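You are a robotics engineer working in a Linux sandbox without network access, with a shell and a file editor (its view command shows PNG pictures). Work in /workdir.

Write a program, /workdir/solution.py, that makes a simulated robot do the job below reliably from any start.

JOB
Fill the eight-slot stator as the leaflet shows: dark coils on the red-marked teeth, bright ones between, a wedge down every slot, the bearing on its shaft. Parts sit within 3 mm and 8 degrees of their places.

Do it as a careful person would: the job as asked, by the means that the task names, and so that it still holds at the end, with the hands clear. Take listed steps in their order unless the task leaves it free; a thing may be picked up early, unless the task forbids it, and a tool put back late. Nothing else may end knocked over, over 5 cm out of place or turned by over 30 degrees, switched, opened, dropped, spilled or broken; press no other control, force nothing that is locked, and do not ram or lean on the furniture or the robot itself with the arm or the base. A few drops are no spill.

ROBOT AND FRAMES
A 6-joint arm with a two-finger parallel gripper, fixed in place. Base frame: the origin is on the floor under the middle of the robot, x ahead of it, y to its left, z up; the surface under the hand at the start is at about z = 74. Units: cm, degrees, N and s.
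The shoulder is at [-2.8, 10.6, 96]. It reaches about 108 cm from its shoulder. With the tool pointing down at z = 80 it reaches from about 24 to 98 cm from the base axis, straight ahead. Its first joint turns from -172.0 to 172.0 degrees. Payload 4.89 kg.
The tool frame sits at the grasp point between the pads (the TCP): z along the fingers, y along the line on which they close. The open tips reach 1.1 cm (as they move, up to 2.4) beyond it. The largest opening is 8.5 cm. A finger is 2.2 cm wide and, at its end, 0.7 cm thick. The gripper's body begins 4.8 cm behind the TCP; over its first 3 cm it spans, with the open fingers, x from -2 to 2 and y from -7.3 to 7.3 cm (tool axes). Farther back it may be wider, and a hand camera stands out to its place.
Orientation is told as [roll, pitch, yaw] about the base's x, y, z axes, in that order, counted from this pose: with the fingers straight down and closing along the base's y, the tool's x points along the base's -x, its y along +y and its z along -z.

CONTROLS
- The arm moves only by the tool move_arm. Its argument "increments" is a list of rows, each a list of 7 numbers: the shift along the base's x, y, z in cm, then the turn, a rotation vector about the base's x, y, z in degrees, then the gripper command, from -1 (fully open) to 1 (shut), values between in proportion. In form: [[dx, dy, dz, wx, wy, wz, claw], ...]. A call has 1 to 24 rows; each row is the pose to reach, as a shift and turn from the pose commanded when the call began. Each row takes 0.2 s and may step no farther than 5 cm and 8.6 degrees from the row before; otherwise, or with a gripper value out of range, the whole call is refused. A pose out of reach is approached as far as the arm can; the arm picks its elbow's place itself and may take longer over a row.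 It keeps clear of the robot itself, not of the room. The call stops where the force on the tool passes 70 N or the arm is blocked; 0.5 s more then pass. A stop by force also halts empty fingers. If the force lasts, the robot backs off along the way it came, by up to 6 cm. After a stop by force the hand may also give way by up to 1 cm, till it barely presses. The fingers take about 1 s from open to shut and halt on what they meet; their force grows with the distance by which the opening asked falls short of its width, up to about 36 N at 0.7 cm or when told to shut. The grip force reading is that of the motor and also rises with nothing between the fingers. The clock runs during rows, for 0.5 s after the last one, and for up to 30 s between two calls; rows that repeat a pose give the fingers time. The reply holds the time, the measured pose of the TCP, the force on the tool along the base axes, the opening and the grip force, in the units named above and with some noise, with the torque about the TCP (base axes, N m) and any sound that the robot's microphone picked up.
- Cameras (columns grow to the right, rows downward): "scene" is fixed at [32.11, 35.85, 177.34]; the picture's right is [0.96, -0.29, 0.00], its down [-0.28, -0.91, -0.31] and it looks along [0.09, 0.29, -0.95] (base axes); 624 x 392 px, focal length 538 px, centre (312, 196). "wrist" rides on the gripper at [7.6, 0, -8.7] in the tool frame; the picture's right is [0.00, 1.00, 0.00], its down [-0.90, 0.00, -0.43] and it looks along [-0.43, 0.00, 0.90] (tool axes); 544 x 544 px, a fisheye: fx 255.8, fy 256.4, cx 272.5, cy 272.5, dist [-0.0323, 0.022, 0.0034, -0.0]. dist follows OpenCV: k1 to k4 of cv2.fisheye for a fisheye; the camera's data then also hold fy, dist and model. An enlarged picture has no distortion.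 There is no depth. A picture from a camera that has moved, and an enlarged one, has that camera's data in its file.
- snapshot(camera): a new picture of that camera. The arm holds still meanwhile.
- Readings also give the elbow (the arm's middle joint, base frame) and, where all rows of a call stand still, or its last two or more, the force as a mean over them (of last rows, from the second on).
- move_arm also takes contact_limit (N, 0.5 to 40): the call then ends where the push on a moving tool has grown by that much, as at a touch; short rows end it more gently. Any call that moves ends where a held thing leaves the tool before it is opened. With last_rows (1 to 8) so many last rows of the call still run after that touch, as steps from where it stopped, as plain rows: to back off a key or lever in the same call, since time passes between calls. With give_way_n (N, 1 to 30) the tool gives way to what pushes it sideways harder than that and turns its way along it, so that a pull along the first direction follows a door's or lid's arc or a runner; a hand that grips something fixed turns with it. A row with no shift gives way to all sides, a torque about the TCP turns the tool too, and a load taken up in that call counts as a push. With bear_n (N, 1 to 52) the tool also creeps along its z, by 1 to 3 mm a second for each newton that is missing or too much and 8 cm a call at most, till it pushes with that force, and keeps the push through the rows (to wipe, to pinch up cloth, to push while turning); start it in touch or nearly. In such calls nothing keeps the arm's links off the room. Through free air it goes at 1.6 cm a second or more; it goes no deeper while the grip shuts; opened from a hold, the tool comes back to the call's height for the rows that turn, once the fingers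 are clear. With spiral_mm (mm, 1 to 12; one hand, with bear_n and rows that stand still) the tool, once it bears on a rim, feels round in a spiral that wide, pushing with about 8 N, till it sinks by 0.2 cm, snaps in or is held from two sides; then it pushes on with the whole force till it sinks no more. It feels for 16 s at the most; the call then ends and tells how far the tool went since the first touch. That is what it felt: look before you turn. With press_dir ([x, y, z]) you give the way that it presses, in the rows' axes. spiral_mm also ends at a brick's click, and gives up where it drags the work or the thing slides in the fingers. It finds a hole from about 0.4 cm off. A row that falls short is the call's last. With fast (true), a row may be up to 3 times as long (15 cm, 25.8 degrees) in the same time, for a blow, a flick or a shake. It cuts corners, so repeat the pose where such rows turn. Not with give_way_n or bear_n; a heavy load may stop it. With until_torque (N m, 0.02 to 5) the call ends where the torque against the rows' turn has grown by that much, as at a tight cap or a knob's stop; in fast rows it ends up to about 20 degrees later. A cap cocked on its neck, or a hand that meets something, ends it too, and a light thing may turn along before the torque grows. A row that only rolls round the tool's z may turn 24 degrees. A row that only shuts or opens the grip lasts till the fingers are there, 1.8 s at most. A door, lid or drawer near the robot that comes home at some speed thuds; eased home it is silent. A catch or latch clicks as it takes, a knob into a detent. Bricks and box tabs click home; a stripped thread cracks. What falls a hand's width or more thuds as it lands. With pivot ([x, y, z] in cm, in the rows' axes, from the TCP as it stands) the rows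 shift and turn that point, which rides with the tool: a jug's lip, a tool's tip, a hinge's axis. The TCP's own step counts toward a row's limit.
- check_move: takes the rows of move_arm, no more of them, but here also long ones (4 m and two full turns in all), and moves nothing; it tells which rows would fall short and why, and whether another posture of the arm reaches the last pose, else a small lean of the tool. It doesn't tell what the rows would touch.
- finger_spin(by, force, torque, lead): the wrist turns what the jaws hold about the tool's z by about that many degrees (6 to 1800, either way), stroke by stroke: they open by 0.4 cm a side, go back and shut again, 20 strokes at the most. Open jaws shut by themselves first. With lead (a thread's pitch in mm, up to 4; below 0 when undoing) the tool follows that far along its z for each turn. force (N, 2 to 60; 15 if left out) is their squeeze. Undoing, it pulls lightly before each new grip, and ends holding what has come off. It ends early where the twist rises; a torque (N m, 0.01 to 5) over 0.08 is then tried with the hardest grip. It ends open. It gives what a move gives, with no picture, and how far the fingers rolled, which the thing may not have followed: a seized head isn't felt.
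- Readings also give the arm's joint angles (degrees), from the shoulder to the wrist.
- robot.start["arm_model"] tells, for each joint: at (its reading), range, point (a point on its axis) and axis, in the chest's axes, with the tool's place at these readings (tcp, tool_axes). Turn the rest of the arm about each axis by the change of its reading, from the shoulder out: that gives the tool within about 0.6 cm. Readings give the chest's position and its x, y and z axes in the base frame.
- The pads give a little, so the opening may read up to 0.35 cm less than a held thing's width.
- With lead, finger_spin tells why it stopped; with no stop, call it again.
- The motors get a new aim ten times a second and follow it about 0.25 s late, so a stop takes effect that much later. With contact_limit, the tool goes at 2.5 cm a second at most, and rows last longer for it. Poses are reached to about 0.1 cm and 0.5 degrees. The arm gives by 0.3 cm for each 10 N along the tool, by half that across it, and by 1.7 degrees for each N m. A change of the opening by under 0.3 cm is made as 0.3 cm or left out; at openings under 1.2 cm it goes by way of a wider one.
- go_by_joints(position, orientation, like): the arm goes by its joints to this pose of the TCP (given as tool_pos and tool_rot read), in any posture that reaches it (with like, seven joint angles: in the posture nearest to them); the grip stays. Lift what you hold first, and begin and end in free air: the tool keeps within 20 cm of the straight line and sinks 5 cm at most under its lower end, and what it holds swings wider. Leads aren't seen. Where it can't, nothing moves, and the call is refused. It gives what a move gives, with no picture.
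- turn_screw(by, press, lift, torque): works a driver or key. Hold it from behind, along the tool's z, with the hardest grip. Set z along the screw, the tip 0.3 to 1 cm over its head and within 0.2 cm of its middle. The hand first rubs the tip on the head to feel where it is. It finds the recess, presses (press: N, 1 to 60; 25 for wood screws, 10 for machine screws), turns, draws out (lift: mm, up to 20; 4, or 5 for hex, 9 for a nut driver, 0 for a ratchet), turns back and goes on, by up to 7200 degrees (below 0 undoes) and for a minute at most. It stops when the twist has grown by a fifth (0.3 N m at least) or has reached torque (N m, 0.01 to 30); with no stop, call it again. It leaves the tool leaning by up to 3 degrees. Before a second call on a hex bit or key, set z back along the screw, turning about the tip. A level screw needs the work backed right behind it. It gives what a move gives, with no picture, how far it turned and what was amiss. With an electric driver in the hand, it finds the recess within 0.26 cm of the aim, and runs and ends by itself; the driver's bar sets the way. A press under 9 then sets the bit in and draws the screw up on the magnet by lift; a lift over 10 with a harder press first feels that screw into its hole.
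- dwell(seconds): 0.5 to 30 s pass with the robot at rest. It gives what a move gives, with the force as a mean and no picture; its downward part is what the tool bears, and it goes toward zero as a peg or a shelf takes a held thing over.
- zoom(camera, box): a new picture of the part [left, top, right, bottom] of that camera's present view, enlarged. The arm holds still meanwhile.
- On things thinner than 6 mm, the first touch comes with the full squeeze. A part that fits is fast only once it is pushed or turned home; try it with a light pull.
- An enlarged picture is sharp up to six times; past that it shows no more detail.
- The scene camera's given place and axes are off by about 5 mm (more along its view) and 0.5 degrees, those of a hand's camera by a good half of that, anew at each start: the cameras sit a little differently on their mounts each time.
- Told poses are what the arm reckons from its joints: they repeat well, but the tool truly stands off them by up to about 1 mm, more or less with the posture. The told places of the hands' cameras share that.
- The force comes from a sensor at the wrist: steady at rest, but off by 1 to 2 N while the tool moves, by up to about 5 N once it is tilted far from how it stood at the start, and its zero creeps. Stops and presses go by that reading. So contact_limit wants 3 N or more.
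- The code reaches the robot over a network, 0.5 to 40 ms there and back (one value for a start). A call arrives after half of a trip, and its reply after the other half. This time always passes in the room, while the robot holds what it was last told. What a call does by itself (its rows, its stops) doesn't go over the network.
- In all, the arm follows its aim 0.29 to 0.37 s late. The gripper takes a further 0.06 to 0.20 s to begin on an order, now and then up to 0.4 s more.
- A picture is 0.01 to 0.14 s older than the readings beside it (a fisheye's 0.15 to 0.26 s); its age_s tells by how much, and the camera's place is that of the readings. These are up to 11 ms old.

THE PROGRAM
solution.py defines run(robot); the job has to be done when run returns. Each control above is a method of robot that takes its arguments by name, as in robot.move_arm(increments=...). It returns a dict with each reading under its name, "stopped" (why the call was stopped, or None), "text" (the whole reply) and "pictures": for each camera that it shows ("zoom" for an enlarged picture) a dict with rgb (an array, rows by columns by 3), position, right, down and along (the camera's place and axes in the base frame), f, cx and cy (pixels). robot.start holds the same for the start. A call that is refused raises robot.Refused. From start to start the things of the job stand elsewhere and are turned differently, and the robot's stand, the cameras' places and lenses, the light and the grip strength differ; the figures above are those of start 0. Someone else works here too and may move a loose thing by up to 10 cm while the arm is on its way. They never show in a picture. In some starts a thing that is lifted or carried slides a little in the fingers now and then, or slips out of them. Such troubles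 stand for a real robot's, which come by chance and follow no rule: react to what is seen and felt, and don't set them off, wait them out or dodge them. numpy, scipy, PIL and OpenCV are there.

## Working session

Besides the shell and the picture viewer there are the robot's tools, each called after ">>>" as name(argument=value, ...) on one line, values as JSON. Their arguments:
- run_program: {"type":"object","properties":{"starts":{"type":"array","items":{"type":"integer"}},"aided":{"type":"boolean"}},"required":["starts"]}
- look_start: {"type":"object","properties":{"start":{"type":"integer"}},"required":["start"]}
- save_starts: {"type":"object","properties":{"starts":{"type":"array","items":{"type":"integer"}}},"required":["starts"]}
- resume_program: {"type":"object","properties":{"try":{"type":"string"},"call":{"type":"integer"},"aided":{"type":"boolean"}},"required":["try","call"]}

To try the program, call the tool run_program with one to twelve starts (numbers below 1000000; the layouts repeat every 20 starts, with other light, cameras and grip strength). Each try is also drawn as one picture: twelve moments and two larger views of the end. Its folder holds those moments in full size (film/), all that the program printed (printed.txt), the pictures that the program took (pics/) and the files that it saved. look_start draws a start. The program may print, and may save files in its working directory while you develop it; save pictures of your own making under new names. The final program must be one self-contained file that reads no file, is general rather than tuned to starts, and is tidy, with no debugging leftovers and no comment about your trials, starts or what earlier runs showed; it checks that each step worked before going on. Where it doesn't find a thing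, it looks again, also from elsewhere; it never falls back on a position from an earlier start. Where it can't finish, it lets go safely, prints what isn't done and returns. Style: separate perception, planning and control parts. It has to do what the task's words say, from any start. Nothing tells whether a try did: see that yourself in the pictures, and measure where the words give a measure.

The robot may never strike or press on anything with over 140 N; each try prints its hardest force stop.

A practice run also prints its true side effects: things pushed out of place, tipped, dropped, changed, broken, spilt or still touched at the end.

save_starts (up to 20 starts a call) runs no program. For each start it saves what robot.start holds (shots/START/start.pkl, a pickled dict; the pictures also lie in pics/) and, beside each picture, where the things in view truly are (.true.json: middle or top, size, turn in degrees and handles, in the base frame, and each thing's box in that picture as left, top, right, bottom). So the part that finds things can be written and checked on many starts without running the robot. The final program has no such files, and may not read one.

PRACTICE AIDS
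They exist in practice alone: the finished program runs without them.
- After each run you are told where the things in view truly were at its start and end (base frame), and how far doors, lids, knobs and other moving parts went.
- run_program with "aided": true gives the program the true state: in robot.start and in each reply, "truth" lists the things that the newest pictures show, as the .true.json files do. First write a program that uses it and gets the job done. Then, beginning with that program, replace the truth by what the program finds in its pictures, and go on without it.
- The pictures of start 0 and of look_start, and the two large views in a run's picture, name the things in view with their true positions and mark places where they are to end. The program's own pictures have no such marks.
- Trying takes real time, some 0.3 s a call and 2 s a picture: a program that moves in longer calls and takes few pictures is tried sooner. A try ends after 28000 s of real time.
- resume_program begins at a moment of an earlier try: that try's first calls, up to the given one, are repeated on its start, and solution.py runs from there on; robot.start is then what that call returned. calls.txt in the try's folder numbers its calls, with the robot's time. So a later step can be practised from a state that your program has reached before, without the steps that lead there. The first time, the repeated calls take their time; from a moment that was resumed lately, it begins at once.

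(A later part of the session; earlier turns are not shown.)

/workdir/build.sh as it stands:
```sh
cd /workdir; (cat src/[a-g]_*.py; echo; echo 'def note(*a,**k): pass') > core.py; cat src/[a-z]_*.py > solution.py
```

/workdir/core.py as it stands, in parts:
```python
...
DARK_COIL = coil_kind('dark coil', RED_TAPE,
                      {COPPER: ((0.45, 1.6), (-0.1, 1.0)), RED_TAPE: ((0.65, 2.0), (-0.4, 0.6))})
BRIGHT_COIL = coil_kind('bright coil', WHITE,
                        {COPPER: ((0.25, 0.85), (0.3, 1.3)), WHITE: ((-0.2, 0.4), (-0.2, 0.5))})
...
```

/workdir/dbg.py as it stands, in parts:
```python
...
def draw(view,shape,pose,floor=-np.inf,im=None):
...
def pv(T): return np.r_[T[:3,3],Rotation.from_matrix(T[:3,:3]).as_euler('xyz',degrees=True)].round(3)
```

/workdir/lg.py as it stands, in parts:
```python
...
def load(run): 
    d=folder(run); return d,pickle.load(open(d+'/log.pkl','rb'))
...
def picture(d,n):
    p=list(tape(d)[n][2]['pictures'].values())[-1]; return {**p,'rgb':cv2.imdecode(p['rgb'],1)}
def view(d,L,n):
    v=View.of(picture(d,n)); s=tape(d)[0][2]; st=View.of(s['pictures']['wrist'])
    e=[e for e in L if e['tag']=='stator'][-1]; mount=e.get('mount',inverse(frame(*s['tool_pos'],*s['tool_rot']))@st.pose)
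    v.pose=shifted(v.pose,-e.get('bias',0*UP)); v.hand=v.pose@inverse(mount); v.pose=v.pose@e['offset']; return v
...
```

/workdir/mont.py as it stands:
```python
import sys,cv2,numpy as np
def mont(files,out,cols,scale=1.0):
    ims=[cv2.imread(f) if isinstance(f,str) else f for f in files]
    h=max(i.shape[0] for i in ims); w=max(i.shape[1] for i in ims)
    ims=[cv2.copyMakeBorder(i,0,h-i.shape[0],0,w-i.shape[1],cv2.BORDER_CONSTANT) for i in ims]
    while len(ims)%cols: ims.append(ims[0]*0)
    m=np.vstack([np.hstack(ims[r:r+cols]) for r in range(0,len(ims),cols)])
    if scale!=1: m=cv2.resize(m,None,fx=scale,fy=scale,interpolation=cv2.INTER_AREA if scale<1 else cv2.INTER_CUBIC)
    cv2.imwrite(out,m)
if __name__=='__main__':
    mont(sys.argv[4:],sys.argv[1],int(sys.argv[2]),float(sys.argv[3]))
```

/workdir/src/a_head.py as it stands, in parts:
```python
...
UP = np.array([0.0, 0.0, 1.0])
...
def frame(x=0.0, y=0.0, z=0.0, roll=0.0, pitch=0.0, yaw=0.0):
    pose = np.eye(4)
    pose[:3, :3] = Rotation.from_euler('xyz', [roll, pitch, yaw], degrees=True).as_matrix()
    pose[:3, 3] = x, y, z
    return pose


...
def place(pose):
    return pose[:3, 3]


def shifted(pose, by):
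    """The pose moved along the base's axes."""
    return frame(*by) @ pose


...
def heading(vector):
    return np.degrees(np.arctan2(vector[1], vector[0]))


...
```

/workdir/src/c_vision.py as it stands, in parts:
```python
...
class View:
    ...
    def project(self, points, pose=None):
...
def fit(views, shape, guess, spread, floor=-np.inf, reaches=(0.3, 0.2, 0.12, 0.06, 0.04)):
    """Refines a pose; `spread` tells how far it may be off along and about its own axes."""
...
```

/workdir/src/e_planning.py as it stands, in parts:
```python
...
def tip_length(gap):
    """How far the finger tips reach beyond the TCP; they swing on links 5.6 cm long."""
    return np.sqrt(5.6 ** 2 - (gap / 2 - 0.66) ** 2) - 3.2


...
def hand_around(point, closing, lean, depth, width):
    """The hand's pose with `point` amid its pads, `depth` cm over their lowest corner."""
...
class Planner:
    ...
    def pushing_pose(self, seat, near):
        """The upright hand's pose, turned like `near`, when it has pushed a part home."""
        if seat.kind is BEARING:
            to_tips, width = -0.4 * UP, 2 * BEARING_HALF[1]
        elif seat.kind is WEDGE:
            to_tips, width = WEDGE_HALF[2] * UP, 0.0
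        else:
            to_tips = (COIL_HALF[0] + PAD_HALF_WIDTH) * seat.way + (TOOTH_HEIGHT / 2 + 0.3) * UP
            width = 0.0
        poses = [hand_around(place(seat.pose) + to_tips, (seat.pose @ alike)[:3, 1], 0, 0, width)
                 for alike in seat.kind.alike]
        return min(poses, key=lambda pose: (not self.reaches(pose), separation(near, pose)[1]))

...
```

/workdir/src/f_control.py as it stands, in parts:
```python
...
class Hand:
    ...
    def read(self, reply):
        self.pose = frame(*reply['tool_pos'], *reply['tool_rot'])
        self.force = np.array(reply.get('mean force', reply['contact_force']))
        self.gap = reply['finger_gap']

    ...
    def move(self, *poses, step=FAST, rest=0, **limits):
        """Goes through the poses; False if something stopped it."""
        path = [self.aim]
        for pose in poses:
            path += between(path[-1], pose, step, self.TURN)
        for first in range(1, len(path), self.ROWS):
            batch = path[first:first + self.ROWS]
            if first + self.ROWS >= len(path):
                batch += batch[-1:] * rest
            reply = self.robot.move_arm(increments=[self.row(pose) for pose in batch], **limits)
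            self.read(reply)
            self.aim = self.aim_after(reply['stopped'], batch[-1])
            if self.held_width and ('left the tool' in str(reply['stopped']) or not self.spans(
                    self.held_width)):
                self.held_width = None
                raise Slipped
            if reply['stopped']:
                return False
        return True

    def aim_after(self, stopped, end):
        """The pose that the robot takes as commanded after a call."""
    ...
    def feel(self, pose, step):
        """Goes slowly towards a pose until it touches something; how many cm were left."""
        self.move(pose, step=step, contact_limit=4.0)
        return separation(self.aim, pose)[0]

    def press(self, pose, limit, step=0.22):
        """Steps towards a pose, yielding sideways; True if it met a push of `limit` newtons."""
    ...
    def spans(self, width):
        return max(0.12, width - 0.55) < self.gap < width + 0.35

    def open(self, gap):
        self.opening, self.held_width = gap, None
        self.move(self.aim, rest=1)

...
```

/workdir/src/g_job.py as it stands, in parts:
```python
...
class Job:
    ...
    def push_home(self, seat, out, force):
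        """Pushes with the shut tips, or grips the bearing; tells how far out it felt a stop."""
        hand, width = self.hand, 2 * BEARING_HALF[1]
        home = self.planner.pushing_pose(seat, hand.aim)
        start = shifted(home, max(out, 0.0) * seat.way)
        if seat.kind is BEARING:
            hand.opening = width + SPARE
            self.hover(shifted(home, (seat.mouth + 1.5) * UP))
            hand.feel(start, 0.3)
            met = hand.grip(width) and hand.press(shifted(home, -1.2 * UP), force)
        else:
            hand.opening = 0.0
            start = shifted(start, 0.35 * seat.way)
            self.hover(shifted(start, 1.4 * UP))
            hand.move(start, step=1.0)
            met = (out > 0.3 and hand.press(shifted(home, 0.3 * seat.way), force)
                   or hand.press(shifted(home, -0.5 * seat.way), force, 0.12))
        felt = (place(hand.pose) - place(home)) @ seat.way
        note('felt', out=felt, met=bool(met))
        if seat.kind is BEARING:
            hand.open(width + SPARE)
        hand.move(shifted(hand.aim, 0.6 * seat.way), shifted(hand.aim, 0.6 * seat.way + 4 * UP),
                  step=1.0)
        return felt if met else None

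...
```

```bash
cd /workdir && python3 - <<'EOF'
import re
def sub(path, old, new):
    s=open(path).read(); assert s.count(old)==1,(path,old,s.count(old)); open(path,'w').write(s.replace(old,new))
sub('src/e_planning.py',"""        poses = [hand_around(place(seat.pose) + to_tips, (seat.pose @ alike)[:3, 1], 0, 0, width)
                 for alike in seat.kind.alike]""","""        tcp = place(seat.pose) + to_tips + tip_length(width) * UP
        poses = [frame(*tcp, yaw=heading(seat.pose[:, 0]) + yaw) for yaw in (0, 180)]""")
sub('src/f_control.py',"""            self.aim = self.aim_after(reply['stopped'], batch[-1])
            if self.held_width and ('left the tool' in str(reply['stopped']) or not self.spans(
                    self.held_width)):
                self.held_width = None
                raise Slipped
            if reply['stopped']:
                return False""","""            stopped = reply['stopped'] or ('short' if 'out of reach' in reply['text'] else '')
            self.aim = self.aim_after(stopped, batch[-1])
            if self.held_width and ('left the tool' in stopped or not self.spans(self.held_width)):
                self.held_width = None
                raise Slipped
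            if stopped:
                return False""")
sub('src/g_job.py',"""            hand.move(start, step=1.0)
            met = (out > 0.3 and hand.press(shifted(home, 0.3 * seat.way), force)
                   or hand.press(shifted(home, -0.5 * seat.way), force, 0.12))""","""            met = hand.feel(start, 0.35) < 0.2 and (
                out > 0.3 and hand.press(shifted(home, 0.3 * seat.way), force)
                or hand.press(shifted(home, -0.5 * seat.way), force, 0.12))""")
sub('src/g_job.py',"""        hand.move(shifted(hand.aim, 0.6 * seat.way), shifted(hand.aim, 0.6 * seat.way + 4 * UP),
                  step=1.0)""","""        back = shifted(hand.aim, 0.6 * met * seat.way)
        hand.move(back, shifted(back, 4 * UP), step=1.0)""")
EOF
sh build.sh; grep -n "met = " -A3 src/g_job.py
```

```text
419:            met = hand.grip(width) and hand.press(shifted(home, -1.2 * UP), force)
420-        else:
421-            hand.opening = 0.0
422-            start = shifted(start, 0.35 * seat.way)
--
424:            met = hand.feel(start, 0.35) < 0.2 and (
425-                out > 0.3 and hand.press(shifted(home, 0.3 * seat.way), force)
426-                or hand.press(shifted(home, -0.5 * seat.way), force, 0.12))
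427-        felt = (place(hand.pose) - place(home)) @ seat.way
```

>>> run_program(starts=[0,7,13,5,18,12], aided=true)

```text
start 0: the program ran to its end; ended at 615 s after 303 calls; force stops 0; side effects: none; picture: runs/020_start0/film.png
truly, at the start (base frame, cm): dark running coil middle [23.7, 77.4, 77.4], turned 45.0 degrees; broad bamboo wedge middle [56.9, 44.2, 76.8], turned 45.0 degrees; bright starting coil middle [28.6, 82.4, 77.4], turned 45.0 degrees; broad bamboo wedge middle [60.5, 40.7, 76.8], turned 45.0 degrees; dark running coil middle [32.2, 78.8, 77.4], turned 45.0 degrees; broad bamboo wedge middle [64.0, 37.1, 76.8], turned 45.0 degrees; bright starting coil middle [27.2, 73.9, 77.4], turned 45.0 degrees; broad bamboo wedge middle [67.5, 33.6, 76.8], turned 45.0 degrees; dark running coil middle [30.8, 70.4, 77.4], turned 45.0 degrees; broad bamboo wedge middle [61.9, 49.1, 76.8], turned 45.0 degrees; bright starting coil middle [35.7, 75.3, 77.4], turned 45.0 degrees; broad bamboo wedge middle [65.4, 45.6, 76.8], turned 45.0 degrees; dark running coil middle [39.2, 71.8, 77.4], turned 45.0 degrees; broad bamboo wedge middle [68.9, 42.1, 76.8], turned 45.0 degrees; bright starting coil middle [34.3, 66.8, 77.4], turned 45.0 degrees; broad bamboo wedge middle [72.5, 38.5, 76.8], turned 45.0 degrees
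truly, at the end (base frame, cm): dark running coil middle [43.7, 53.6, 82.1], turned 45.0 degrees; broad bamboo wedge middle [56.9, 44.2, 76.8], turned 45.0 degrees; bright starting coil middle [28.6, 82.4, 77.4], turned 45.0 degrees; broad bamboo wedge middle [60.5, 40.7, 76.8], turned 45.0 degrees; dark running coil middle [43.7, 59.5, 82.1], turned -45.0 degrees; broad bamboo wedge middle [64.0, 37.1, 76.8], turned 45.0 degrees; bright starting coil middle [27.2, 73.9, 77.4], turned 45.0 degrees; broad bamboo wedge middle [67.5, 33.6, 76.8], turned 45.0 degrees; dark running coil middle [33.1, 72.1, 76.7], turned -45.0 degrees; broad bamboo wedge middle [61.9, 49.1, 76.8], turned 45.0 degrees; bright starting coil middle [35.7, 75.3, 77.4], turned 45.0 degrees; broad bamboo wedge middle [65.4, 45.6, 76.8], turned 45.0 degrees; dark running coil middle [49.6, 59.6, 82.1], turned 45.0 degrees; broad bamboo wedge middle [68.9, 42.1, 76.8], turned 45.0 degrees; bright starting coil middle [34.3, 66.8, 77.4], turned 45.0 degrees; broad bamboo wedge middle [72.5, 38.5, 76.8], turned 45.0 degrees
Stopped: no further dark coil was found
Not done: dark coil on tooth 7, bright coil on tooth 2, bright coil on tooth 8, bright coil on tooth 4, bright coil on tooth 6, wedge on slot 1, wedge on slot 8, wedge on slot 2, wedge on slot 7, wedge on slot 4, wedge on slot 5, wedge on slot 3, wedge on slot 6, bearing on the shaft
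real 667 [(36, 'lost'), (49, 'gone'), (67, 'gone'), (221, 'held')]

start 7: the program ran to its end; ended at 1370 s after 999 calls; force stops 0; side effects: none; picture: runs/020_start7/film.png
truly, at the start (base frame, cm): dark running coil middle [16.6, 84.5, 77.4], turned 45.0 degrees; broad bamboo wedge middle [49.9, 51.3, 76.8], turned 45.0 degrees; bright starting coil middle [21.6, 89.4, 77.4], turned 45.0 degrees; broad bamboo wedge middle [53.4, 47.7, 76.8], turned 45.0 degrees; dark running coil middle [25.1, 85.9, 77.4], turned 45.0 degrees; broad bamboo wedge middle [56.9, 44.2, 76.8], turned 45.0 degrees; bright starting coil middle [20.2, 81.0, 77.4], turned 45.0 degrees; broad bamboo wedge middle [60.5, 40.7, 76.8], turned 45.0 degrees; dark running coil middle [23.7, 77.4, 77.4], turned 45.0 degrees; broad bamboo wedge middle [54.8, 56.2, 76.8], turned 45.0 degrees; bright starting coil middle [28.6, 82.4, 77.4], turned 45.0 degrees; broad bamboo wedge middle [58.3, 52.7, 76.8], turned 45.0 degrees; dark running coil middle [32.2, 78.8, 77.4], turned 45.0 degrees; broad bamboo wedge middle [61.9, 49.1, 76.8], turned 45.0 degrees; bright starting coil middle [27.2, 73.9, 77.4], turned 45.0 degrees; broad bamboo wedge middle [65.4, 45.6, 76.8], turned 45.0 degrees
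truly, at the end (base frame, cm): dark running coil middle [36.6, 66.6, 82.1], turned -44.0 degrees; broad bamboo wedge middle [37.5, 68.6, 82.8], turned -67.0 degrees; bright starting coil middle [39.7, 59.5, 82.1], turned 91.0 degrees; broad bamboo wedge middle [41.6, 68.7, 82.8], turned 68.0 degrees; dark running coil middle [42.6, 60.7, 82.1], turned -44.0 degrees; broad bamboo wedge middle [44.7, 65.8, 82.8], turned 23.0 degrees; bright starting coil middle [43.8, 63.7, 82.1], turned 1.0 degrees; broad bamboo wedge middle [41.8, 58.6, 82.8], turned 113.0 degrees; dark running coil middle [42.6, 66.6, 82.1], turned 46.0 degrees; broad bamboo wedge middle [37.6, 58.6, 82.8], turned 67.0 degrees; bright starting coil middle [35.4, 63.5, 82.1], turned 1.0 degrees; broad bamboo wedge middle [44.7, 61.6, 82.8], turned -22.0 degrees; dark running coil middle [36.6, 60.7, 82.1], turned 46.0 degrees; broad bamboo wedge middle [34.7, 61.5, 82.8], turned -157.0 degrees; bright starting coil middle [39.5, 67.9, 82.1], turned 91.0 degrees; broad bamboo wedge middle [34.6, 65.7, 82.8], turned 158.0 degrees
The stator is filled.
real 1538 [(316, 'lost'), (519, 'held'), (631, 'held'), (807, 'gone')]

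start 13: the program ran to its end; ended at 900 s after 481 calls; force stops 0; side effects: none; picture: runs/020_start13/film.png
truly, at the start (base frame, cm): dark running coil middle [16.6, 91.6, 77.4], turned 45.0 degrees; broad bamboo wedge middle [49.9, 58.3, 76.8], turned 45.0 degrees; bright starting coil middle [21.6, 96.5, 77.4], turned 45.0 degrees; broad bamboo wedge middle [53.4, 54.8, 76.8], turned 45.0 degrees; dark running coil middle [25.1, 93.0, 77.4], turned 45.0 degrees; broad bamboo wedge middle [56.9, 51.3, 76.8], turned 45.0 degrees; bright starting coil middle [20.2, 88.0, 77.4], turned 45.0 degrees; broad bamboo wedge middle [60.5, 47.7, 76.8], turned 45.0 degrees; dark running coil middle [23.7, 84.5, 77.4], turned 45.0 degrees; broad bamboo wedge middle [54.8, 63.3, 76.8], turned 45.0 degrees; bright starting coil middle [28.6, 89.4, 77.4], turned 45.0 degrees; broad bamboo wedge middle [58.3, 59.7, 76.8], turned 45.0 degrees; dark running coil middle [32.2, 85.9, 77.4], turned 45.0 degrees; broad bamboo wedge middle [61.9, 56.2, 76.8], turned 45.0 degrees; bright starting coil middle [27.2, 81.0, 77.4], turned 45.0 degrees; broad bamboo wedge middle [65.4, 52.7, 76.8], turned 45.0 degrees
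truly, at the end (base frame, cm): dark running coil middle [36.8, 73.9, 82.1], turned -47.0 degrees; broad bamboo wedge middle [49.9, 58.3, 76.8], turned 45.0 degrees; bright starting coil middle [35.4, 70.9, 82.1], turned -2.0 degrees; broad bamboo wedge middle [53.4, 54.8, 76.8], turned 45.0 degrees; dark running coil middle [42.4, 67.6, 82.1], turned 133.0 degrees; broad bamboo wedge middle [56.9, 51.3, 76.8], turned 45.0 degrees; bright starting coil middle [42.4, 79.5, 74.8], turned -153.0 degrees; broad bamboo wedge middle [60.5, 47.7, 76.8], turned 45.0 degrees; dark running coil middle [42.7, 73.6, 82.1], turned 43.0 degrees; broad bamboo wedge middle [54.8, 63.3, 76.8], turned 45.0 degrees; bright starting coil middle [43.8, 70.5, 82.1], turned 178.0 degrees; broad bamboo wedge middle [58.3, 59.7, 76.8], turned 45.0 degrees; dark running coil middle [36.5, 67.9, 82.1], turned 43.0 degrees; broad bamboo wedge middle [61.9, 56.2, 76.8], turned 45.0 degrees; bright starting coil middle [39.7, 75.0, 82.1], turned 88.0 degrees; broad bamboo wedge middle [65.4, 52.7, 76.8], turned 45.0 degrees
Stopped: a bright coil would not go to its place
Not done: bright coil on tooth 6, wedge on slot 1, wedge on slot 8, wedge on slot 2, wedge on slot 7, wedge on slot 5, wedge on slot 4, wedge on slot 3, wedge on slot 6, bearing on the shaft
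real 1013 [(240, 'lost'), (341, 'gone'), (388, 'gone')]

start 5: the program ran to its end; ended at 1082 s after 847 calls; force stops 0; side effects: none; picture: runs/020_start5/film.png
truly, at the start (base frame, cm): dark running coil middle [56.5, 53.0, 77.4], turned 0.0 degrees; broad bamboo wedge middle [56.5, 6.0, 76.8], turned 0.0 degrees; bright starting coil middle [63.5, 53.0, 77.4], turned 0.0 degrees; broad bamboo wedge middle [56.5, 1.0, 76.8], turned 0.0 degrees; dark running coil middle [63.5, 48.0, 77.4], turned 0.0 degrees; broad bamboo wedge middle [56.5, -4.0, 76.8], turned 0.0 degrees; bright starting coil middle [56.5, 48.0, 77.4], turned 0.0 degrees; broad bamboo wedge middle [56.5, -9.0, 76.8], turned 0.0 degrees; dark running coil middle [56.5, 43.0, 77.4], turned 0.0 degrees; broad bamboo wedge middle [63.5, 6.0, 76.8], turned 0.0 degrees; bright starting coil middle [63.5, 43.0, 77.4], turned 0.0 degrees; broad bamboo wedge middle [63.5, 1.0, 76.8], turned 0.0 degrees; dark running coil middle [63.5, 38.0, 77.4], turned 0.0 degrees; broad bamboo wedge middle [63.5, -4.0, 76.8], turned 0.0 degrees; bright starting coil middle [56.5, 38.0, 77.4], turned 0.0 degrees; broad bamboo wedge middle [63.5, -9.0, 76.8], turned 0.0 degrees
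truly, at the end (base frame, cm): dark running coil middle [58.0, 26.3, 82.1], turned -92.0 degrees; broad bamboo wedge middle [60.0, 17.0, 82.8], turned -69.0 degrees; bright starting coil middle [54.9, 19.2, 82.1], turned 44.0 degrees; broad bamboo wedge middle [63.0, 19.9, 82.8], turned -24.0 degrees; dark running coil middle [57.9, 17.7, 82.1], turned -92.0 degrees; broad bamboo wedge middle [63.1, 24.0, 82.8], turned 22.0 degrees; bright starting coil middle [60.9, 19.0, 82.1], turned -47.0 degrees; broad bamboo wedge middle [60.2, 27.0, 82.8], turned 66.0 degrees; dark running coil middle [62.2, 22.0, 82.1], turned -1.0 degrees; broad bamboo wedge middle [55.8, 17.0, 82.8], turned 66.0 degrees; bright starting coil middle [55.1, 25.2, 82.1], turned -47.0 degrees; broad bamboo wedge middle [53.0, 24.3, 82.8], turned -24.0 degrees; dark running coil middle [53.8, 22.2, 82.1], turned -2.0 degrees; broad bamboo wedge middle [52.9, 20.1, 82.8], turned 21.0 degrees; bright starting coil middle [61.0, 25.0, 82.1], turned 44.0 degrees; broad bamboo wedge middle [56.0, 27.1, 82.8], turned 111.0 degrees
The stator is filled.
real 1194 [(612, 'held')]

start 18: the program ran to its end; ended at 1065 s after 804 calls; force stops 0; side effects: none; picture: runs/020_start18/film.png
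truly, at the start (base frame, cm): dark running coil middle [6.0, 88.0, 77.4], turned 45.0 degrees; broad bamboo wedge middle [39.2, 54.8, 76.8], turned 45.0 degrees; bright starting coil middle [11.0, 93.0, 77.4], turned 45.0 degrees; broad bamboo wedge middle [42.8, 51.3, 76.8], turned 45.0 degrees; dark running coil middle [14.5, 89.4, 77.4], turned 45.0 degrees; broad bamboo wedge middle [46.3, 47.7, 76.8], turned 45.0 degrees; bright starting coil middle [9.5, 84.5, 77.4], turned 45.0 degrees; broad bamboo wedge middle [49.9, 44.2, 76.8], turned 45.0 degrees; dark running coil middle [13.1, 81.0, 77.4], turned 45.0 degrees; broad bamboo wedge middle [44.2, 59.8, 76.8], turned 45.0 degrees; bright starting coil middle [18.0, 85.9, 77.4], turned 45.0 degrees; broad bamboo wedge middle [47.7, 56.2, 76.8], turned 45.0 degrees; dark running coil middle [21.6, 82.4, 77.4], turned 45.0 degrees; broad bamboo wedge middle [51.3, 52.7, 76.8], turned 45.0 degrees; bright starting coil middle [16.6, 77.4, 77.4], turned 45.0 degrees; broad bamboo wedge middle [54.8, 49.1, 76.8], turned 45.0 degrees
truly, at the end (base frame, cm): dark running coil middle [25.9, 70.1, 82.1], turned -44.0 degrees; broad bamboo wedge middle [34.1, 65.3, 82.8], turned -21.0 degrees; bright starting coil middle [29.1, 63.0, 82.1], turned 91.0 degrees; broad bamboo wedge middle [26.8, 72.2, 82.8], turned 114.0 degrees; dark running coil middle [32.0, 64.3, 82.1], turned -44.0 degrees; broad bamboo wedge middle [34.0, 69.4, 82.8], turned 24.0 degrees; bright starting coil middle [33.2, 67.3, 82.1], turned 1.0 degrees; broad bamboo wedge middle [31.0, 72.3, 82.8], turned 68.0 degrees; dark running coil middle [31.9, 70.2, 82.1], turned 46.0 degrees; broad bamboo wedge middle [31.2, 62.3, 82.8], turned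 114.0 degrees; bright starting coil middle [24.8, 67.1, 82.1], turned 1.0 degrees; broad bamboo wedge middle [23.9, 69.2, 82.8], turned -22.0 degrees; dark running coil middle [26.1, 64.1, 82.1], turned 46.0 degrees; broad bamboo wedge middle [24.0, 65.0, 82.8], turned 24.0 degrees; bright starting coil middle [28.9, 71.4, 82.1], turned 91.0 degrees; broad bamboo wedge middle [27.0, 62.1, 82.8], turned 68.0 degrees
The stator is filled.
real 1136 [(763, 'held')]

start 12: the program ran to its end; ended at 943 s after 761 calls; force stops 0; side effects: none; picture: runs/020_start12/film.png
truly, at the start (base frame, cm): dark running coil middle [56.5, 43.0, 77.4], turned 0.0 degrees; broad bamboo wedge middle [56.5, -4.0, 76.8], turned 0.0 degrees; bright starting coil middle [63.5, 43.0, 77.4], turned 0.0 degrees; broad bamboo wedge middle [56.5, -9.0, 76.8], turned 0.0 degrees; dark running coil middle [63.5, 38.0, 77.4], turned 0.0 degrees; broad bamboo wedge middle [56.5, -14.0, 76.8], turned 0.0 degrees; bright starting coil middle [56.5, 38.0, 77.4], turned 0.0 degrees; broad bamboo wedge middle [56.5, -19.0, 76.8], turned 0.0 degrees; dark running coil middle [56.5, 33.0, 77.4], turned 0.0 degrees; broad bamboo wedge middle [63.5, -4.0, 76.8], turned 0.0 degrees; bright starting coil middle [63.5, 33.0, 77.4], turned 0.0 degrees; broad bamboo wedge middle [63.5, -9.0, 76.8], turned 0.0 degrees; dark running coil middle [63.5, 28.0, 77.4], turned 0.0 degrees; broad bamboo wedge middle [63.5, -14.0, 76.8], turned 0.0 degrees; bright starting coil middle [56.5, 28.0, 77.4], turned 0.0 degrees; broad bamboo wedge middle [63.5, -19.0, 76.8], turned 0.0 degrees
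truly, at the end (base frame, cm): dark running coil middle [58.0, 16.2, 82.1], turned -90.0 degrees; broad bamboo wedge middle [63.0, 14.0, 82.8], turned 23.0 degrees; bright starting coil middle [55.0, 9.1, 82.1], turned 45.0 degrees; broad bamboo wedge middle [63.0, 9.9, 82.8], turned -23.0 degrees; dark running coil middle [57.9, 7.8, 82.1], turned -90.0 degrees; broad bamboo wedge middle [60.1, 17.0, 82.8], turned 68.0 degrees; bright starting coil middle [61.0, 9.0, 82.1], turned -45.0 degrees; broad bamboo wedge middle [60.0, 7.0, 82.8], turned 112.0 degrees; dark running coil middle [62.2, 11.9, 82.1], turned 0.0 degrees; broad bamboo wedge middle [53.0, 14.0, 82.8], turned -22.0 degrees; bright starting coil middle [55.0, 14.9, 82.1], turned -45.0 degrees; broad bamboo wedge middle [53.0, 9.9, 82.8], turned 22.0 degrees; dark running coil middle [53.8, 12.0, 82.1], turned 0.0 degrees; broad bamboo wedge middle [56.0, 17.1, 82.8], turned 113.0 degrees; bright starting coil middle [61.0, 14.9, 82.1], turned 45.0 degrees; broad bamboo wedge middle [55.9, 6.9, 82.8], turned 67.0 degrees
The stator is filled.
real 999 []
```

```bash
cd /workdir; python3 rep.py 020_start0; echo; python3 rep.py 020_start13 | tail -n +8 | cut -c1-420
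```

```text
S 46.73 56.57 83.23 0.0 0.0 45.2 off [ 0.08  0.27  0.1   0.09  0.05 -0.26] err 0.17 [0.88 0.96 0.9  0.88 0.94 0.98]
survey we1.00 we1.00 we1.00 we0.99 da0.94 da0.94 da0.90 be0.90 we0.90 da0.90 we0.90 we0.88 br0.85 we0.83 br0.81 br0.78 br0.78 we0.72
da c30 0.89 |tooth 1 ax1 l0 |g 2.64 F1 |EV36 row 2: the held thi F[0.0, 0.0, -0.8] |lost 
 search [39, 41][1.43 20.63 -6.49 0.64]
da c45 0.63
da c49 0.57 |gone 
survey we1.00 we1.00 we1.00 we0.99 da0.90 we0.89 be0.89 da0.89 we0.88 da0.88 br0.87 we0.85 we0.84 br0.79 br0.78 da0.76 we0.73 br0.71
da c67 0.58 |gone 
survey we1.00 we1.00 we1.00 we0.99 da0.96 da0.92 be0.90 da0.89 we0.88 we0.88 we0.88 we0.87 br0.85 br0.80 br0.79 br0.72
 search [83, 85][1.49 20.58 -6.66 0.75]
da c89 0.57
 search [91, 93]
 search [95, 97]
 search [99, 101]
 search [103, 105]
 search [107, 109][2.68 20.95 -8.25 0.43]
da c113 0.58
 search [115, 117]
 search [119, 121]
 search [123, 125]
 search [127, 129]
da c133 0.92 |tooth 1 ax1 l0 |g 2.64 F1 |k0.83 m0.83 |h -0.03 0.00 -0.09 1.4 t0 |stays 0.94 |P0/0.00/-0.00 |enter 1.42 |P0/0.00/-0.02 |P6/0.00/0.40 |felt -0.10
da c173 0.86 |tooth 5 ax1 l0 |g 2.64 F0 |k0.85 m0.85 |h 0.00 0.00 -0.06 1.4 t0 |stays 0.24 |P-0/0.13/0.04 |enter 1.49 |P0/0.00/-0.04 |P5/0.00/0.48 |felt -0.02
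da c213 0.92 |tooth 3 ax1 l0 |g 2.64 F0 |k0.44 m0.81 |h 0.06 -0.00 -0.56 -1.5 t0 |stays 0.23 |P0/0.00/-0.00 |enter 1.40 |P-0/0.00/-0.02 |P6/0.00/0.52 |felt 0.02
 search [250, 252][1.33 4.94 -5.09 0.41]
da c256 NONE
 search [258, 260]
 search [262, 264][1.45 20.60 -6.44 0.79] [-0.33 21.47 -7.73 0.42]
da c268 0.58
da c272 0.57
 search [275, 277]
 search [279, 281][2.64 20.93 -8.20 0.43]
da c285 0.55
 search [287, 289]
 search [291, 293]
 search [295, 297]
 search [299, 301] |end 

br c233 0.90 |tooth 8 ax1 l0 |g 2.65 F1 |EV240 row 11: the held th F[0.0, 0.4, -0.2] |lost 
 search [243, 245][8.39 4.26 -8.71 0.59]
br c249 0.62
br c253 0.65 |NOPLAN
br c257 0.92 |tooth 8 ax1 l8 |g 2.65 F1 |k0.81 m0.81 |h -0.07 -0.07 -0.08 1.3 t1 |stays 0.12 |P1/0.00/0.04 |enter 1.64 |P1/0.00/0.02 |P6/0.00/0.44 |felt -0.06
br c299 0.87 |tooth 4 ax1 l24 |g 2.69 F2 |k0.71 m0.81 |h -0.15 -0.06 -0.09 2.6 t2 |stays 0.22 |P0/0.00/0.01 |enter 1.61 |P0/0.00/-0.06 |P6/0.00/0.46 |felt -0.04
br c341 0.57 |gone 
survey be0.96 we0.95 we0.93 we0.84 we0.84 we0.78 we0.74 we0.71
 search [358, 360][8.12 4.16 -8.29 0.62]
br c364 0.61
br c368 0.64 |NOPLAN
br c372 0.65 |NOPLAN
br c376 0.65 |NOPLAN
br c380 0.68 |NOPLAN
br c384 0.62 |NOPLAN
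br c388 0.56 |gone 
survey we1.00 we1.00 be0.96 we0.89 we0.85 we0.80 we0.78
 search [405, 407][8.32 4.20 -9.00 0.52]
br c411 0.59
 search [413, 415]
 search [417, 419]
 search [421, 423]
 search [425, 427]
 search [429, 431]
 search [433, 435]
 search [437, 439]
 search [441, 443]
 search [445, 447]
 search [449, 451][8.31 4.17 -8.72 0.57] [-2.00 3.23 -4.61 0.41]
br c455 0.61
br c459 0.68 |NOPLAN
br c463 0.63 |NOPLAN
br c467 0.63 |NOPLAN
br c471 0.68 |NOPLAN
br c475 0.63 |NOPLAN
br c479 0.65 |NOPLAN |end 
```

```bash
cd /workdir && python3 rep.py 020_start7 | cut -c1-520
```

```text
S 39.67 63.60 83.28 0.0 0.0 45.4 off [-0.14 -0.16 -0.2   0.21  0.44 -0.28] err 0.32 [0.91 0.96 0.9  0.89 0.97 0.9 ]
survey we1.00 we0.99 we0.99 we0.96 be0.95 da0.93 we0.90 br0.88 we0.85 br0.84 we0.83 br0.83 da0.82 br0.80 da0.80 da0.75
da c30 0.88 |tooth 1 ax1 l0 |g 2.63 F1 |k0.88 m0.87 |h 0.01 0.04 -0.05 1.0 t0 |stays 0.97 |P-0/0.00/0.03 |enter 1.49 |P0/0.00/0.10 |P9/0.00/0.39 |felt -0.11
da c71 0.89 |tooth 5 ax1 l0 |g 2.63 F1 |k0.84 m0.84 |h -0.02 0.04 -0.01 1.0 t0 |stays 0.14 |P1/0.00/-0.04 |enter 1.44 |P0/0.00/-0.05 |P5/0.00/0.46 |felt -0.04
da c110 0.90 |tooth 3 ax1 l0 |g 2.63 F1 |k0.78 m0.78 |h -0.03 0.04 0.00 1.1 t0 |stays 0.13 |P-1/0.00/-0.03 |enter 1.46 |P1/0.00/-0.01 |P8/0.00/0.44 |felt -0.06
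da c151 0.91 |tooth 7 ax1 l0 |g 2.63 F1 |k0.86 m0.85 |h 0.00 0.04 -0.03 1.0 t0 |stays 0.71 |P1/0.00/-0.01 |enter 1.43 |P0/0.00/-0.01 |P5/0.00/0.49 |felt -0.01
br c190 0.91 |tooth 2 ax1 l0 |g 2.63 F1 |k0.84 m0.85 |h 0.05 0.04 -0.07 0.4 t0 |stays 0.67 |P-1/0.00/-0.03 |enter 1.48 |P-1/0.00/-0.05 |P6/0.00/0.49 |felt -0.01
br c229 0.90 |tooth 8 ax1 l0 |g 2.63 F0 |k0.87 m0.89 |h 0.04 0.04 -0.03 0.8 t1 |stays 0.72 |P0/0.00/-0.08 |enter 1.40 |P1/0.00/-0.09 |P5/0.00/0.50 |felt 0.00
br c268 0.94 |tooth 4 ax1 l0 |g 2.63 F1 |k0.85 m0.86 |h -0.02 0.04 0.02 1.0 t0 |stays 0.22 |P-0/0.00/0.01 |enter 1.49 |P0/0.00/0.08 |P6/0.00/0.48 |felt -0.02
br c309 0.90 |tooth 6 ax1 l0 |g 2.63 F0 |EV316 row 7: the held thi F[-0.5, -0.1, 0.4] |lost 
 search [319, 321][-6.56 27.75 -8.14 0.82]
br c325 0.69
br c329 0.70 |None ax2 l0 |g 4.36 F1 |k0.76 m0.84 |h -0.03 -0.05 -0.05 0.3 t? |EV339 row 21: the force o F[0.3, 0.1, -0.3] |down 0.82
br c345 0.69 |None ax0 l46 |g 1.58 F2 |k0.74 m0.84 |h -0.05 -0.02 0.06 0.6 t? |EV355 row 21: the force o F[1.5, -0.7, -0.7] |down 0.68
br c361 0.90 |tooth 6 ax1 l0 |g 2.63 F1 |k0.88 m0.89 |h 0.06 0.04 -0.06 0.7 t0 |stays 0.28 |P2/0.00/0.03 |enter 1.43 |P1/0.00/0.03 |P6/0.00/0.45 |felt -0.05 |refit 0.06 -0.03 0.7 s1.00 |v 0.04 0.01 -0.11 0.7 s0.91 |v 0.01 0.06 -0.10 0.5 s0.81 |v 0.06 0.03 -0.10 0.2 s0.87 |v -0.06 0.10 -0.10 0.5 s0.95 |v -0.03 0.02 -0.10 0.5 s0.95 |v 0.02 0.06 -0.11 0.7 s0.95 |v -0.08 0.09 -0.10 0.7 s0.92 |v -0.04 0.13 -0.09 0.9 s0.91
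we c403 1.00 |slot 1 ax1 l0 |g 0.29 F0 |k0.71 m0.71 |h -0.05 -0.04 -0.02 1.4 t0 |stays 0.45 |P9/0.00/0.66 |enter 2.07 False |k0.74 m0.75 |h -0.01 -0.00 -0.01 0.0 t1 |refit 0.07 -0.03 0.7 s1.00 |k0.71 m0.76 |h -0.00 0.00 -0.00 0.0 t1 |P1/0.00/0.06 |enter 1.45 |P-0/0.00/0.06 |P6/0.00/0.55 |felt 0.05 |v -0.07 -0.06 -0.24 0.5 s0.74
we c465 1.00 |slot 8 ax1 l0 |g 0.29 F2 |k0.73 m0.65 |h -0.02 -0.03 -0.08 1.2 t0 |stays 0.55 |P1/0.00/0.09 |enter 1.43 |P-1/0.00/0.09 |P7/0.00/0.57 |felt 0.07 |v -0.06 -0.01 -0.19 0.6 s0.84
we c511 1.00 |slot 2 ax1 l0 |g 0.29 F1 |k0.58 m0.72 |h 0.10 0.05 -0.18 -5.5 t0 |stays 0.47 |k0.63 m0.67 |h 0.04 0.04 0.02 -0.9 t? |EV525 row 21: the force o F[-0.2, 0.7, -0.1] |down 0.81
we c533 1.00 |slot 2 ax1 l0 |g 0.29 F1 |k0.58 m0.69 |h 0.12 0.04 0.00 -0.6 t0 |stays 0.44 |P2/0.04/0.07 |enter 1.48 |P-1/0.00/-0.05 |P7/0.00/0.54 |felt 0.04 |v -0.12 -0.03 -0.10 0.6 s0.95
we c578 1.00 |slot 7 ax1 l0 |g 0.29 F1 |k0.72 m0.80 |h -0.06 -0.04 -0.07 0.1 t0 |stays 0.51 |P2/0.00/0.10 |enter 1.44 |P0/0.00/-0.03 |P7/0.00/0.56 |felt 0.06 |v 0.05 -0.02 -0.11 0.1 s0.86
we c623 1.00 |slot 4 ax1 l0 |g 0.29 F1 |k0.64 m0.80 |h -0.94 -0.05 0.46 31.3 t0 |stays 0.50 |k0.67 m0.69 |h -0.02 -0.04 -0.06 1.6 t? |EV638 row 4: the force on F[-1.0, 0.5, -0.2] |down 0.60
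we c646 1.00 |slot 4 ax1 l0 |g 0.29 F1 |k0.73 m0.84 |h 0.07 0.05 0.04 -0.8 t0 |stays 0.66 |P7/0.00/0.22 |enter 1.67 |P-0/0.00/0.08 |P7/0.00/0.58 |felt 0.08 |v -0.01 0.04 -0.16 0.8 s0.93
we c691 0.94 |slot 5 ax1 l0 |g 0.29 F1 |k0.79 m0.90 |h 0.01 0.06 -0.01 -0.8 t0 |stays 0.56 |P-1/0.00/0.06 |enter 1.46 |P-1/0.00/0.01 |P6/0.00/0.56 |felt 0.06 |v -0.05 0.02 -0.08 -0.4 s0.99
we c736 1.00 |slot 3 ax1 l0 |g 0.29 F2 |k0.60 m0.61 |h 0.03 -0.04 -0.01 0.7 t0 |stays 0.51 |P8/0.00/0.57 |enter 1.98 False |k0.57 m0.69 |h 0.00 -0.00 0.01 -0.5 t1 |refit 0.04 -0.03 0.5 s0.92 |k0.58 m0.61 |h 0.00 -0.00 0.01 0.0 t1 |P5/0.00/0.22 |enter 1.63 |P-0/0.00/-0.01 |P6/0.00/0.55 |felt 0.05 |v -0.11 -0.03 -0.15 0.6 s0.95
 search [797, 799][-4.01 2.12 -6.89 0.63] [-4.02 -2.08 -6.62 0.60] [1.03 -4.59 1.84 0.56] [-0.44 6.17 -5.40 0.50]
we c803 0.63
we c807 0.76 |gone 
survey be0.96 we0.75
we c825 1.00 |slot 6 ax1 l0 |g 0.29 F1 |k0.61 m0.68 |h 0.02 -0.04 -0.01 1.6 t0 |stays 0.57 |P9/0.00/0.60 |enter 2.02 False |k0.64 m0.72 |h 0.00 -0.00 0.01 0.0 t1 |refit 0.06 -0.02 0.5 s0.86 |k0.64 m0.67 |h 0.00 -0.01 0.01 -0.0 t2 |P7/0.00/0.61 |enter 2.04 False |k0.66 m0.69 |h 0.00 -0.01 0.01 0.0 t2 |stays 0.56 |P8/0.08/0.43 |enter 1.87 False |k0.67 m0.69 |h 0.00 -0.00 0.01 0.0 t2 |stays 0.55 |P8/0.00/0.59 |enter 2.04 False |k0.65 m0.66 |h -0.00 0.00 0.02 -2.0 t4 |stays 0.56 |P0/0.00/0.06 |enter 1.50 |P-0/0.00/-0.0
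be c928 1.00 |the shaft ax1 l1 |EV931 row 4: the force on F[-0.4, 0.5, 1.8] |g STOP 4.54 F0
be c937 1.00 |the shaft ax1 l1 |g 3.38 F2 |k1.00 m1.00 |h -0.00 0.04 -0.14 -1.1 t? |stays 0.60 |P6/0.03/4.19 |enter 3.69 False |k1.00 m1.00 |h -0.02 0.01 -0.02 0.3 t? |refit 0.05 -0.02 0.7 s0.84 |k1.00 m1.00 |h 0.00 -0.00 -0.00 -0.0 t? |P4/0.12/0.36 |enter -0.14 |v 0.06 0.01 -0.03 0.0 s0.85 |refit 0.07 -0.04 0.7 s0.83 |v 0.05 -0.12 -0.09 0.5 s1.00 |v 0.03 -0.13 -0.08 0.3 s0.98 |v 0.08 -0.03 -0.13 0.0 s0.88 |v 0.02 -0.04 -0.01 0.9 s0.82 |v 0.15 -0.10 -0.21 0.3 s0.82 |v 0.07 0.11 -0.08 0.7 s0.81 |v -0.07 0.01 0.21 -0
```

```bash
cd /workdir && python3 -c "
from lg import *
ims=[]
for run,ns in (('020_start0',(43,45,87,89)),('020_start13',(251,253,457,459))):
    d,L=load(run)
    for n in ns:
        ims.append(cv2.resize(picture(run,n)['rgb'][...,::-1],(400,400),interpolation=cv2.INTER_AREA))
    for e in L:
        if e['tag']=='examine' and e['call'] in ns:
            print(e['call'],pv(e['found'][0][0]),e['found'][0][1],[t for t in e['truth'] if np.linalg.norm(np.array(t['centre'])-place(e['found'][0][0]))<3])
mont(ims,'pics/a.png',4)
"; cat dbg.py
```

```text
45 [  33.161   72.092   76.634 -158.682  -86.189  176.868] 0.6293835295579011 [{'name': 'dark running coil', 'centre': [33.1, 72.1, 76.7], 'size': [1.6, 2.6, 4.4], 'yaw': -45.0, 'tilt': 90, 'foot_top_z': [75.9, 77.5]}]
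89 [  33.116   72.092   76.613  179.715  -89.763 -160.648] 0.5660620007047621 [{'name': 'dark running coil', 'centre': [33.1, 72.1, 76.7], 'size': [1.6, 2.6, 4.4], 'yaw': -45.0, 'tilt': 90, 'foot_top_z': [75.9, 77.5]}]
253 [ 42.264  79.572  74.798  37.755 -85.348  55.393] 0.6467178614493687 [{'name': 'bright starting coil', 'centre': [42.4, 79.5, 74.8], 'size': [1.6, 2.6, 4.4], 'yaw': -153.0, 'tilt': 90, 'foot_top_z': [74.0, 75.6]}]
459 [ 42.254  79.612  74.871  57.822 -86.196  35.264] 0.6813900763082423 [{'name': 'bright starting coil', 'centre': [42.4, 79.5, 74.8], 'size': [1.6, 2.6, 4.4], 'yaw': -153.0, 'tilt': 90, 'foot_top_z': [74.0, 75.6]}]
import pickle, numpy as np, cv2
from core import *
from mont import mont
np.set_printoptions(suppress=True,precision=3,linewidth=170)
def draw(view,shape,pose,floor=-np.inf,im=None):
    im=view.rgb[...,::-1].copy() if im is None else im
    m=match_edges(view,shape,pose,0.06,floor)
    px=view.project(apply(pose,m.edges.point)); e=np.abs(misfit(view,m,pose))
    sc=view.focal[0]/np.linalg.norm(place(pose)-place(view.pose))
    for p,f,d in zip(px,m.found,e):
        c=(0,255,0) if f and d<max(1,.04*sc) else ((0,255,255) if f else (255,0,255))
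        cv2.circle(im,tuple(np.rint(p*16).astype(int).tolist()),24,c,-1,cv2.LINE_AA,4)
    return im
def pv(T): return np.r_[T[:3,3],Rotation.from_matrix(T[:3,:3]).as_euler('xyz',degrees=True)].round(3)
```

View /workdir/pics/a.png

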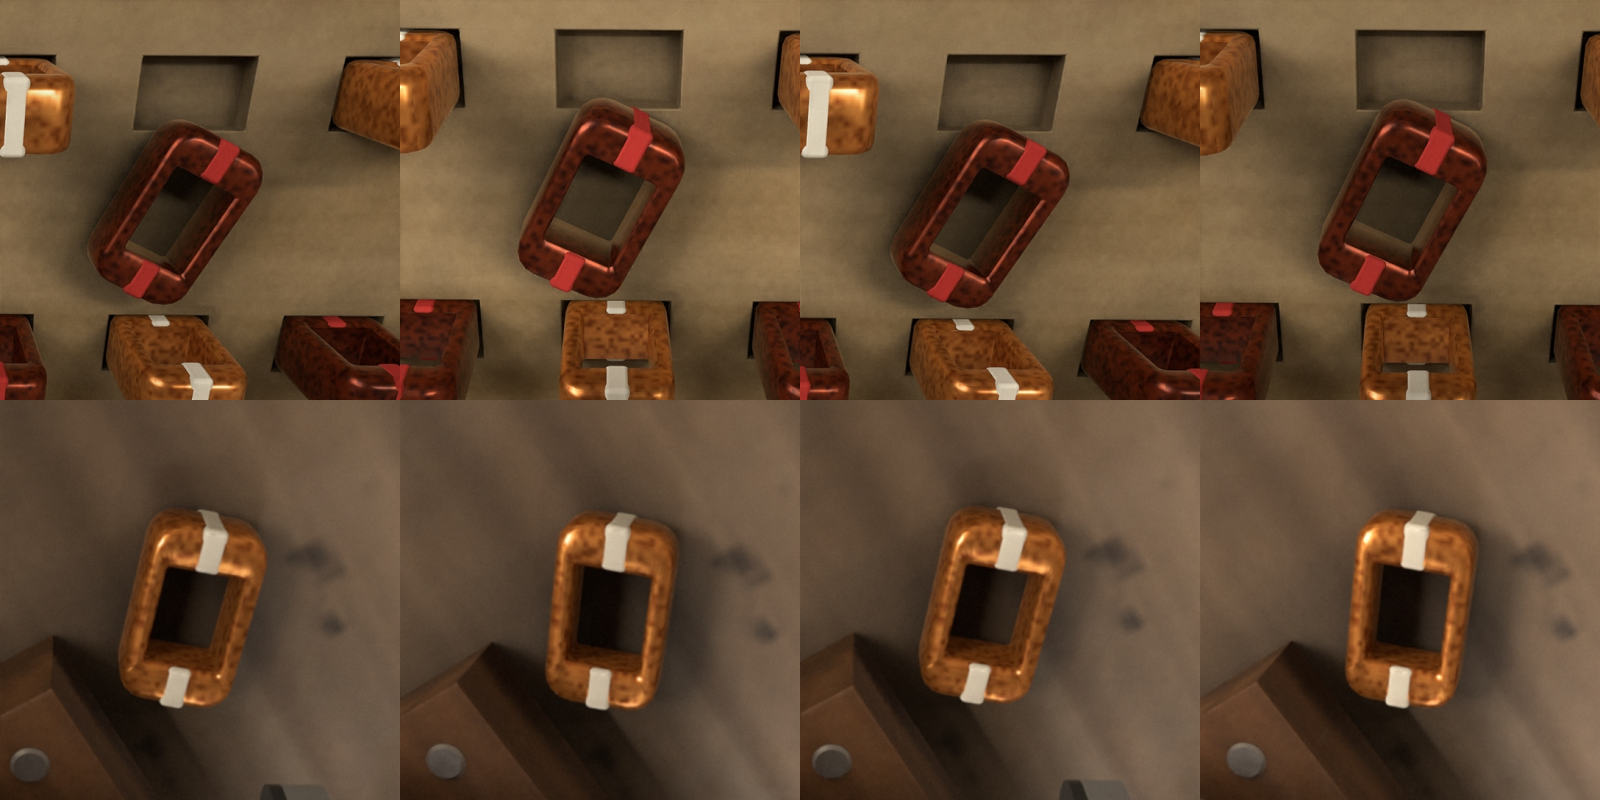

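```bash
cd /workdir && python3 -c "
from lg import *
ims=[]
for run,n,kind in (('020_start0',89,DARK_COIL),('020_start13',459,BRIGHT_COIL)):
    d,L=load(run)
    e=[e for e in L if e['tag']=='examine' and e['call']==n][0]
    for k in (n-2,n):
        v=view(d,L,k); p=e['found'][0][0]
        f=fit([v],kind.shape,p,(0.04,0.04,0.04,0.2,0.2,0.2),reaches=(0.1,0.05)); print(f.support)
        im=draw(v,kind.shape,f.pose); c=v.project(place(p)).astype(int); h=170
        ims.append(cv2.resize(im[max(0,c[1]-h):c[1]+h,max(0,c[0]-h):c[0]+h],(600,600),interpolation=cv2.INTER_CUBIC))
mont(ims,'pics/a.png',2)
"
```

```text
0.5086840997266993
0.623439901682825
0.5586921760422867
0.804087976574198
```

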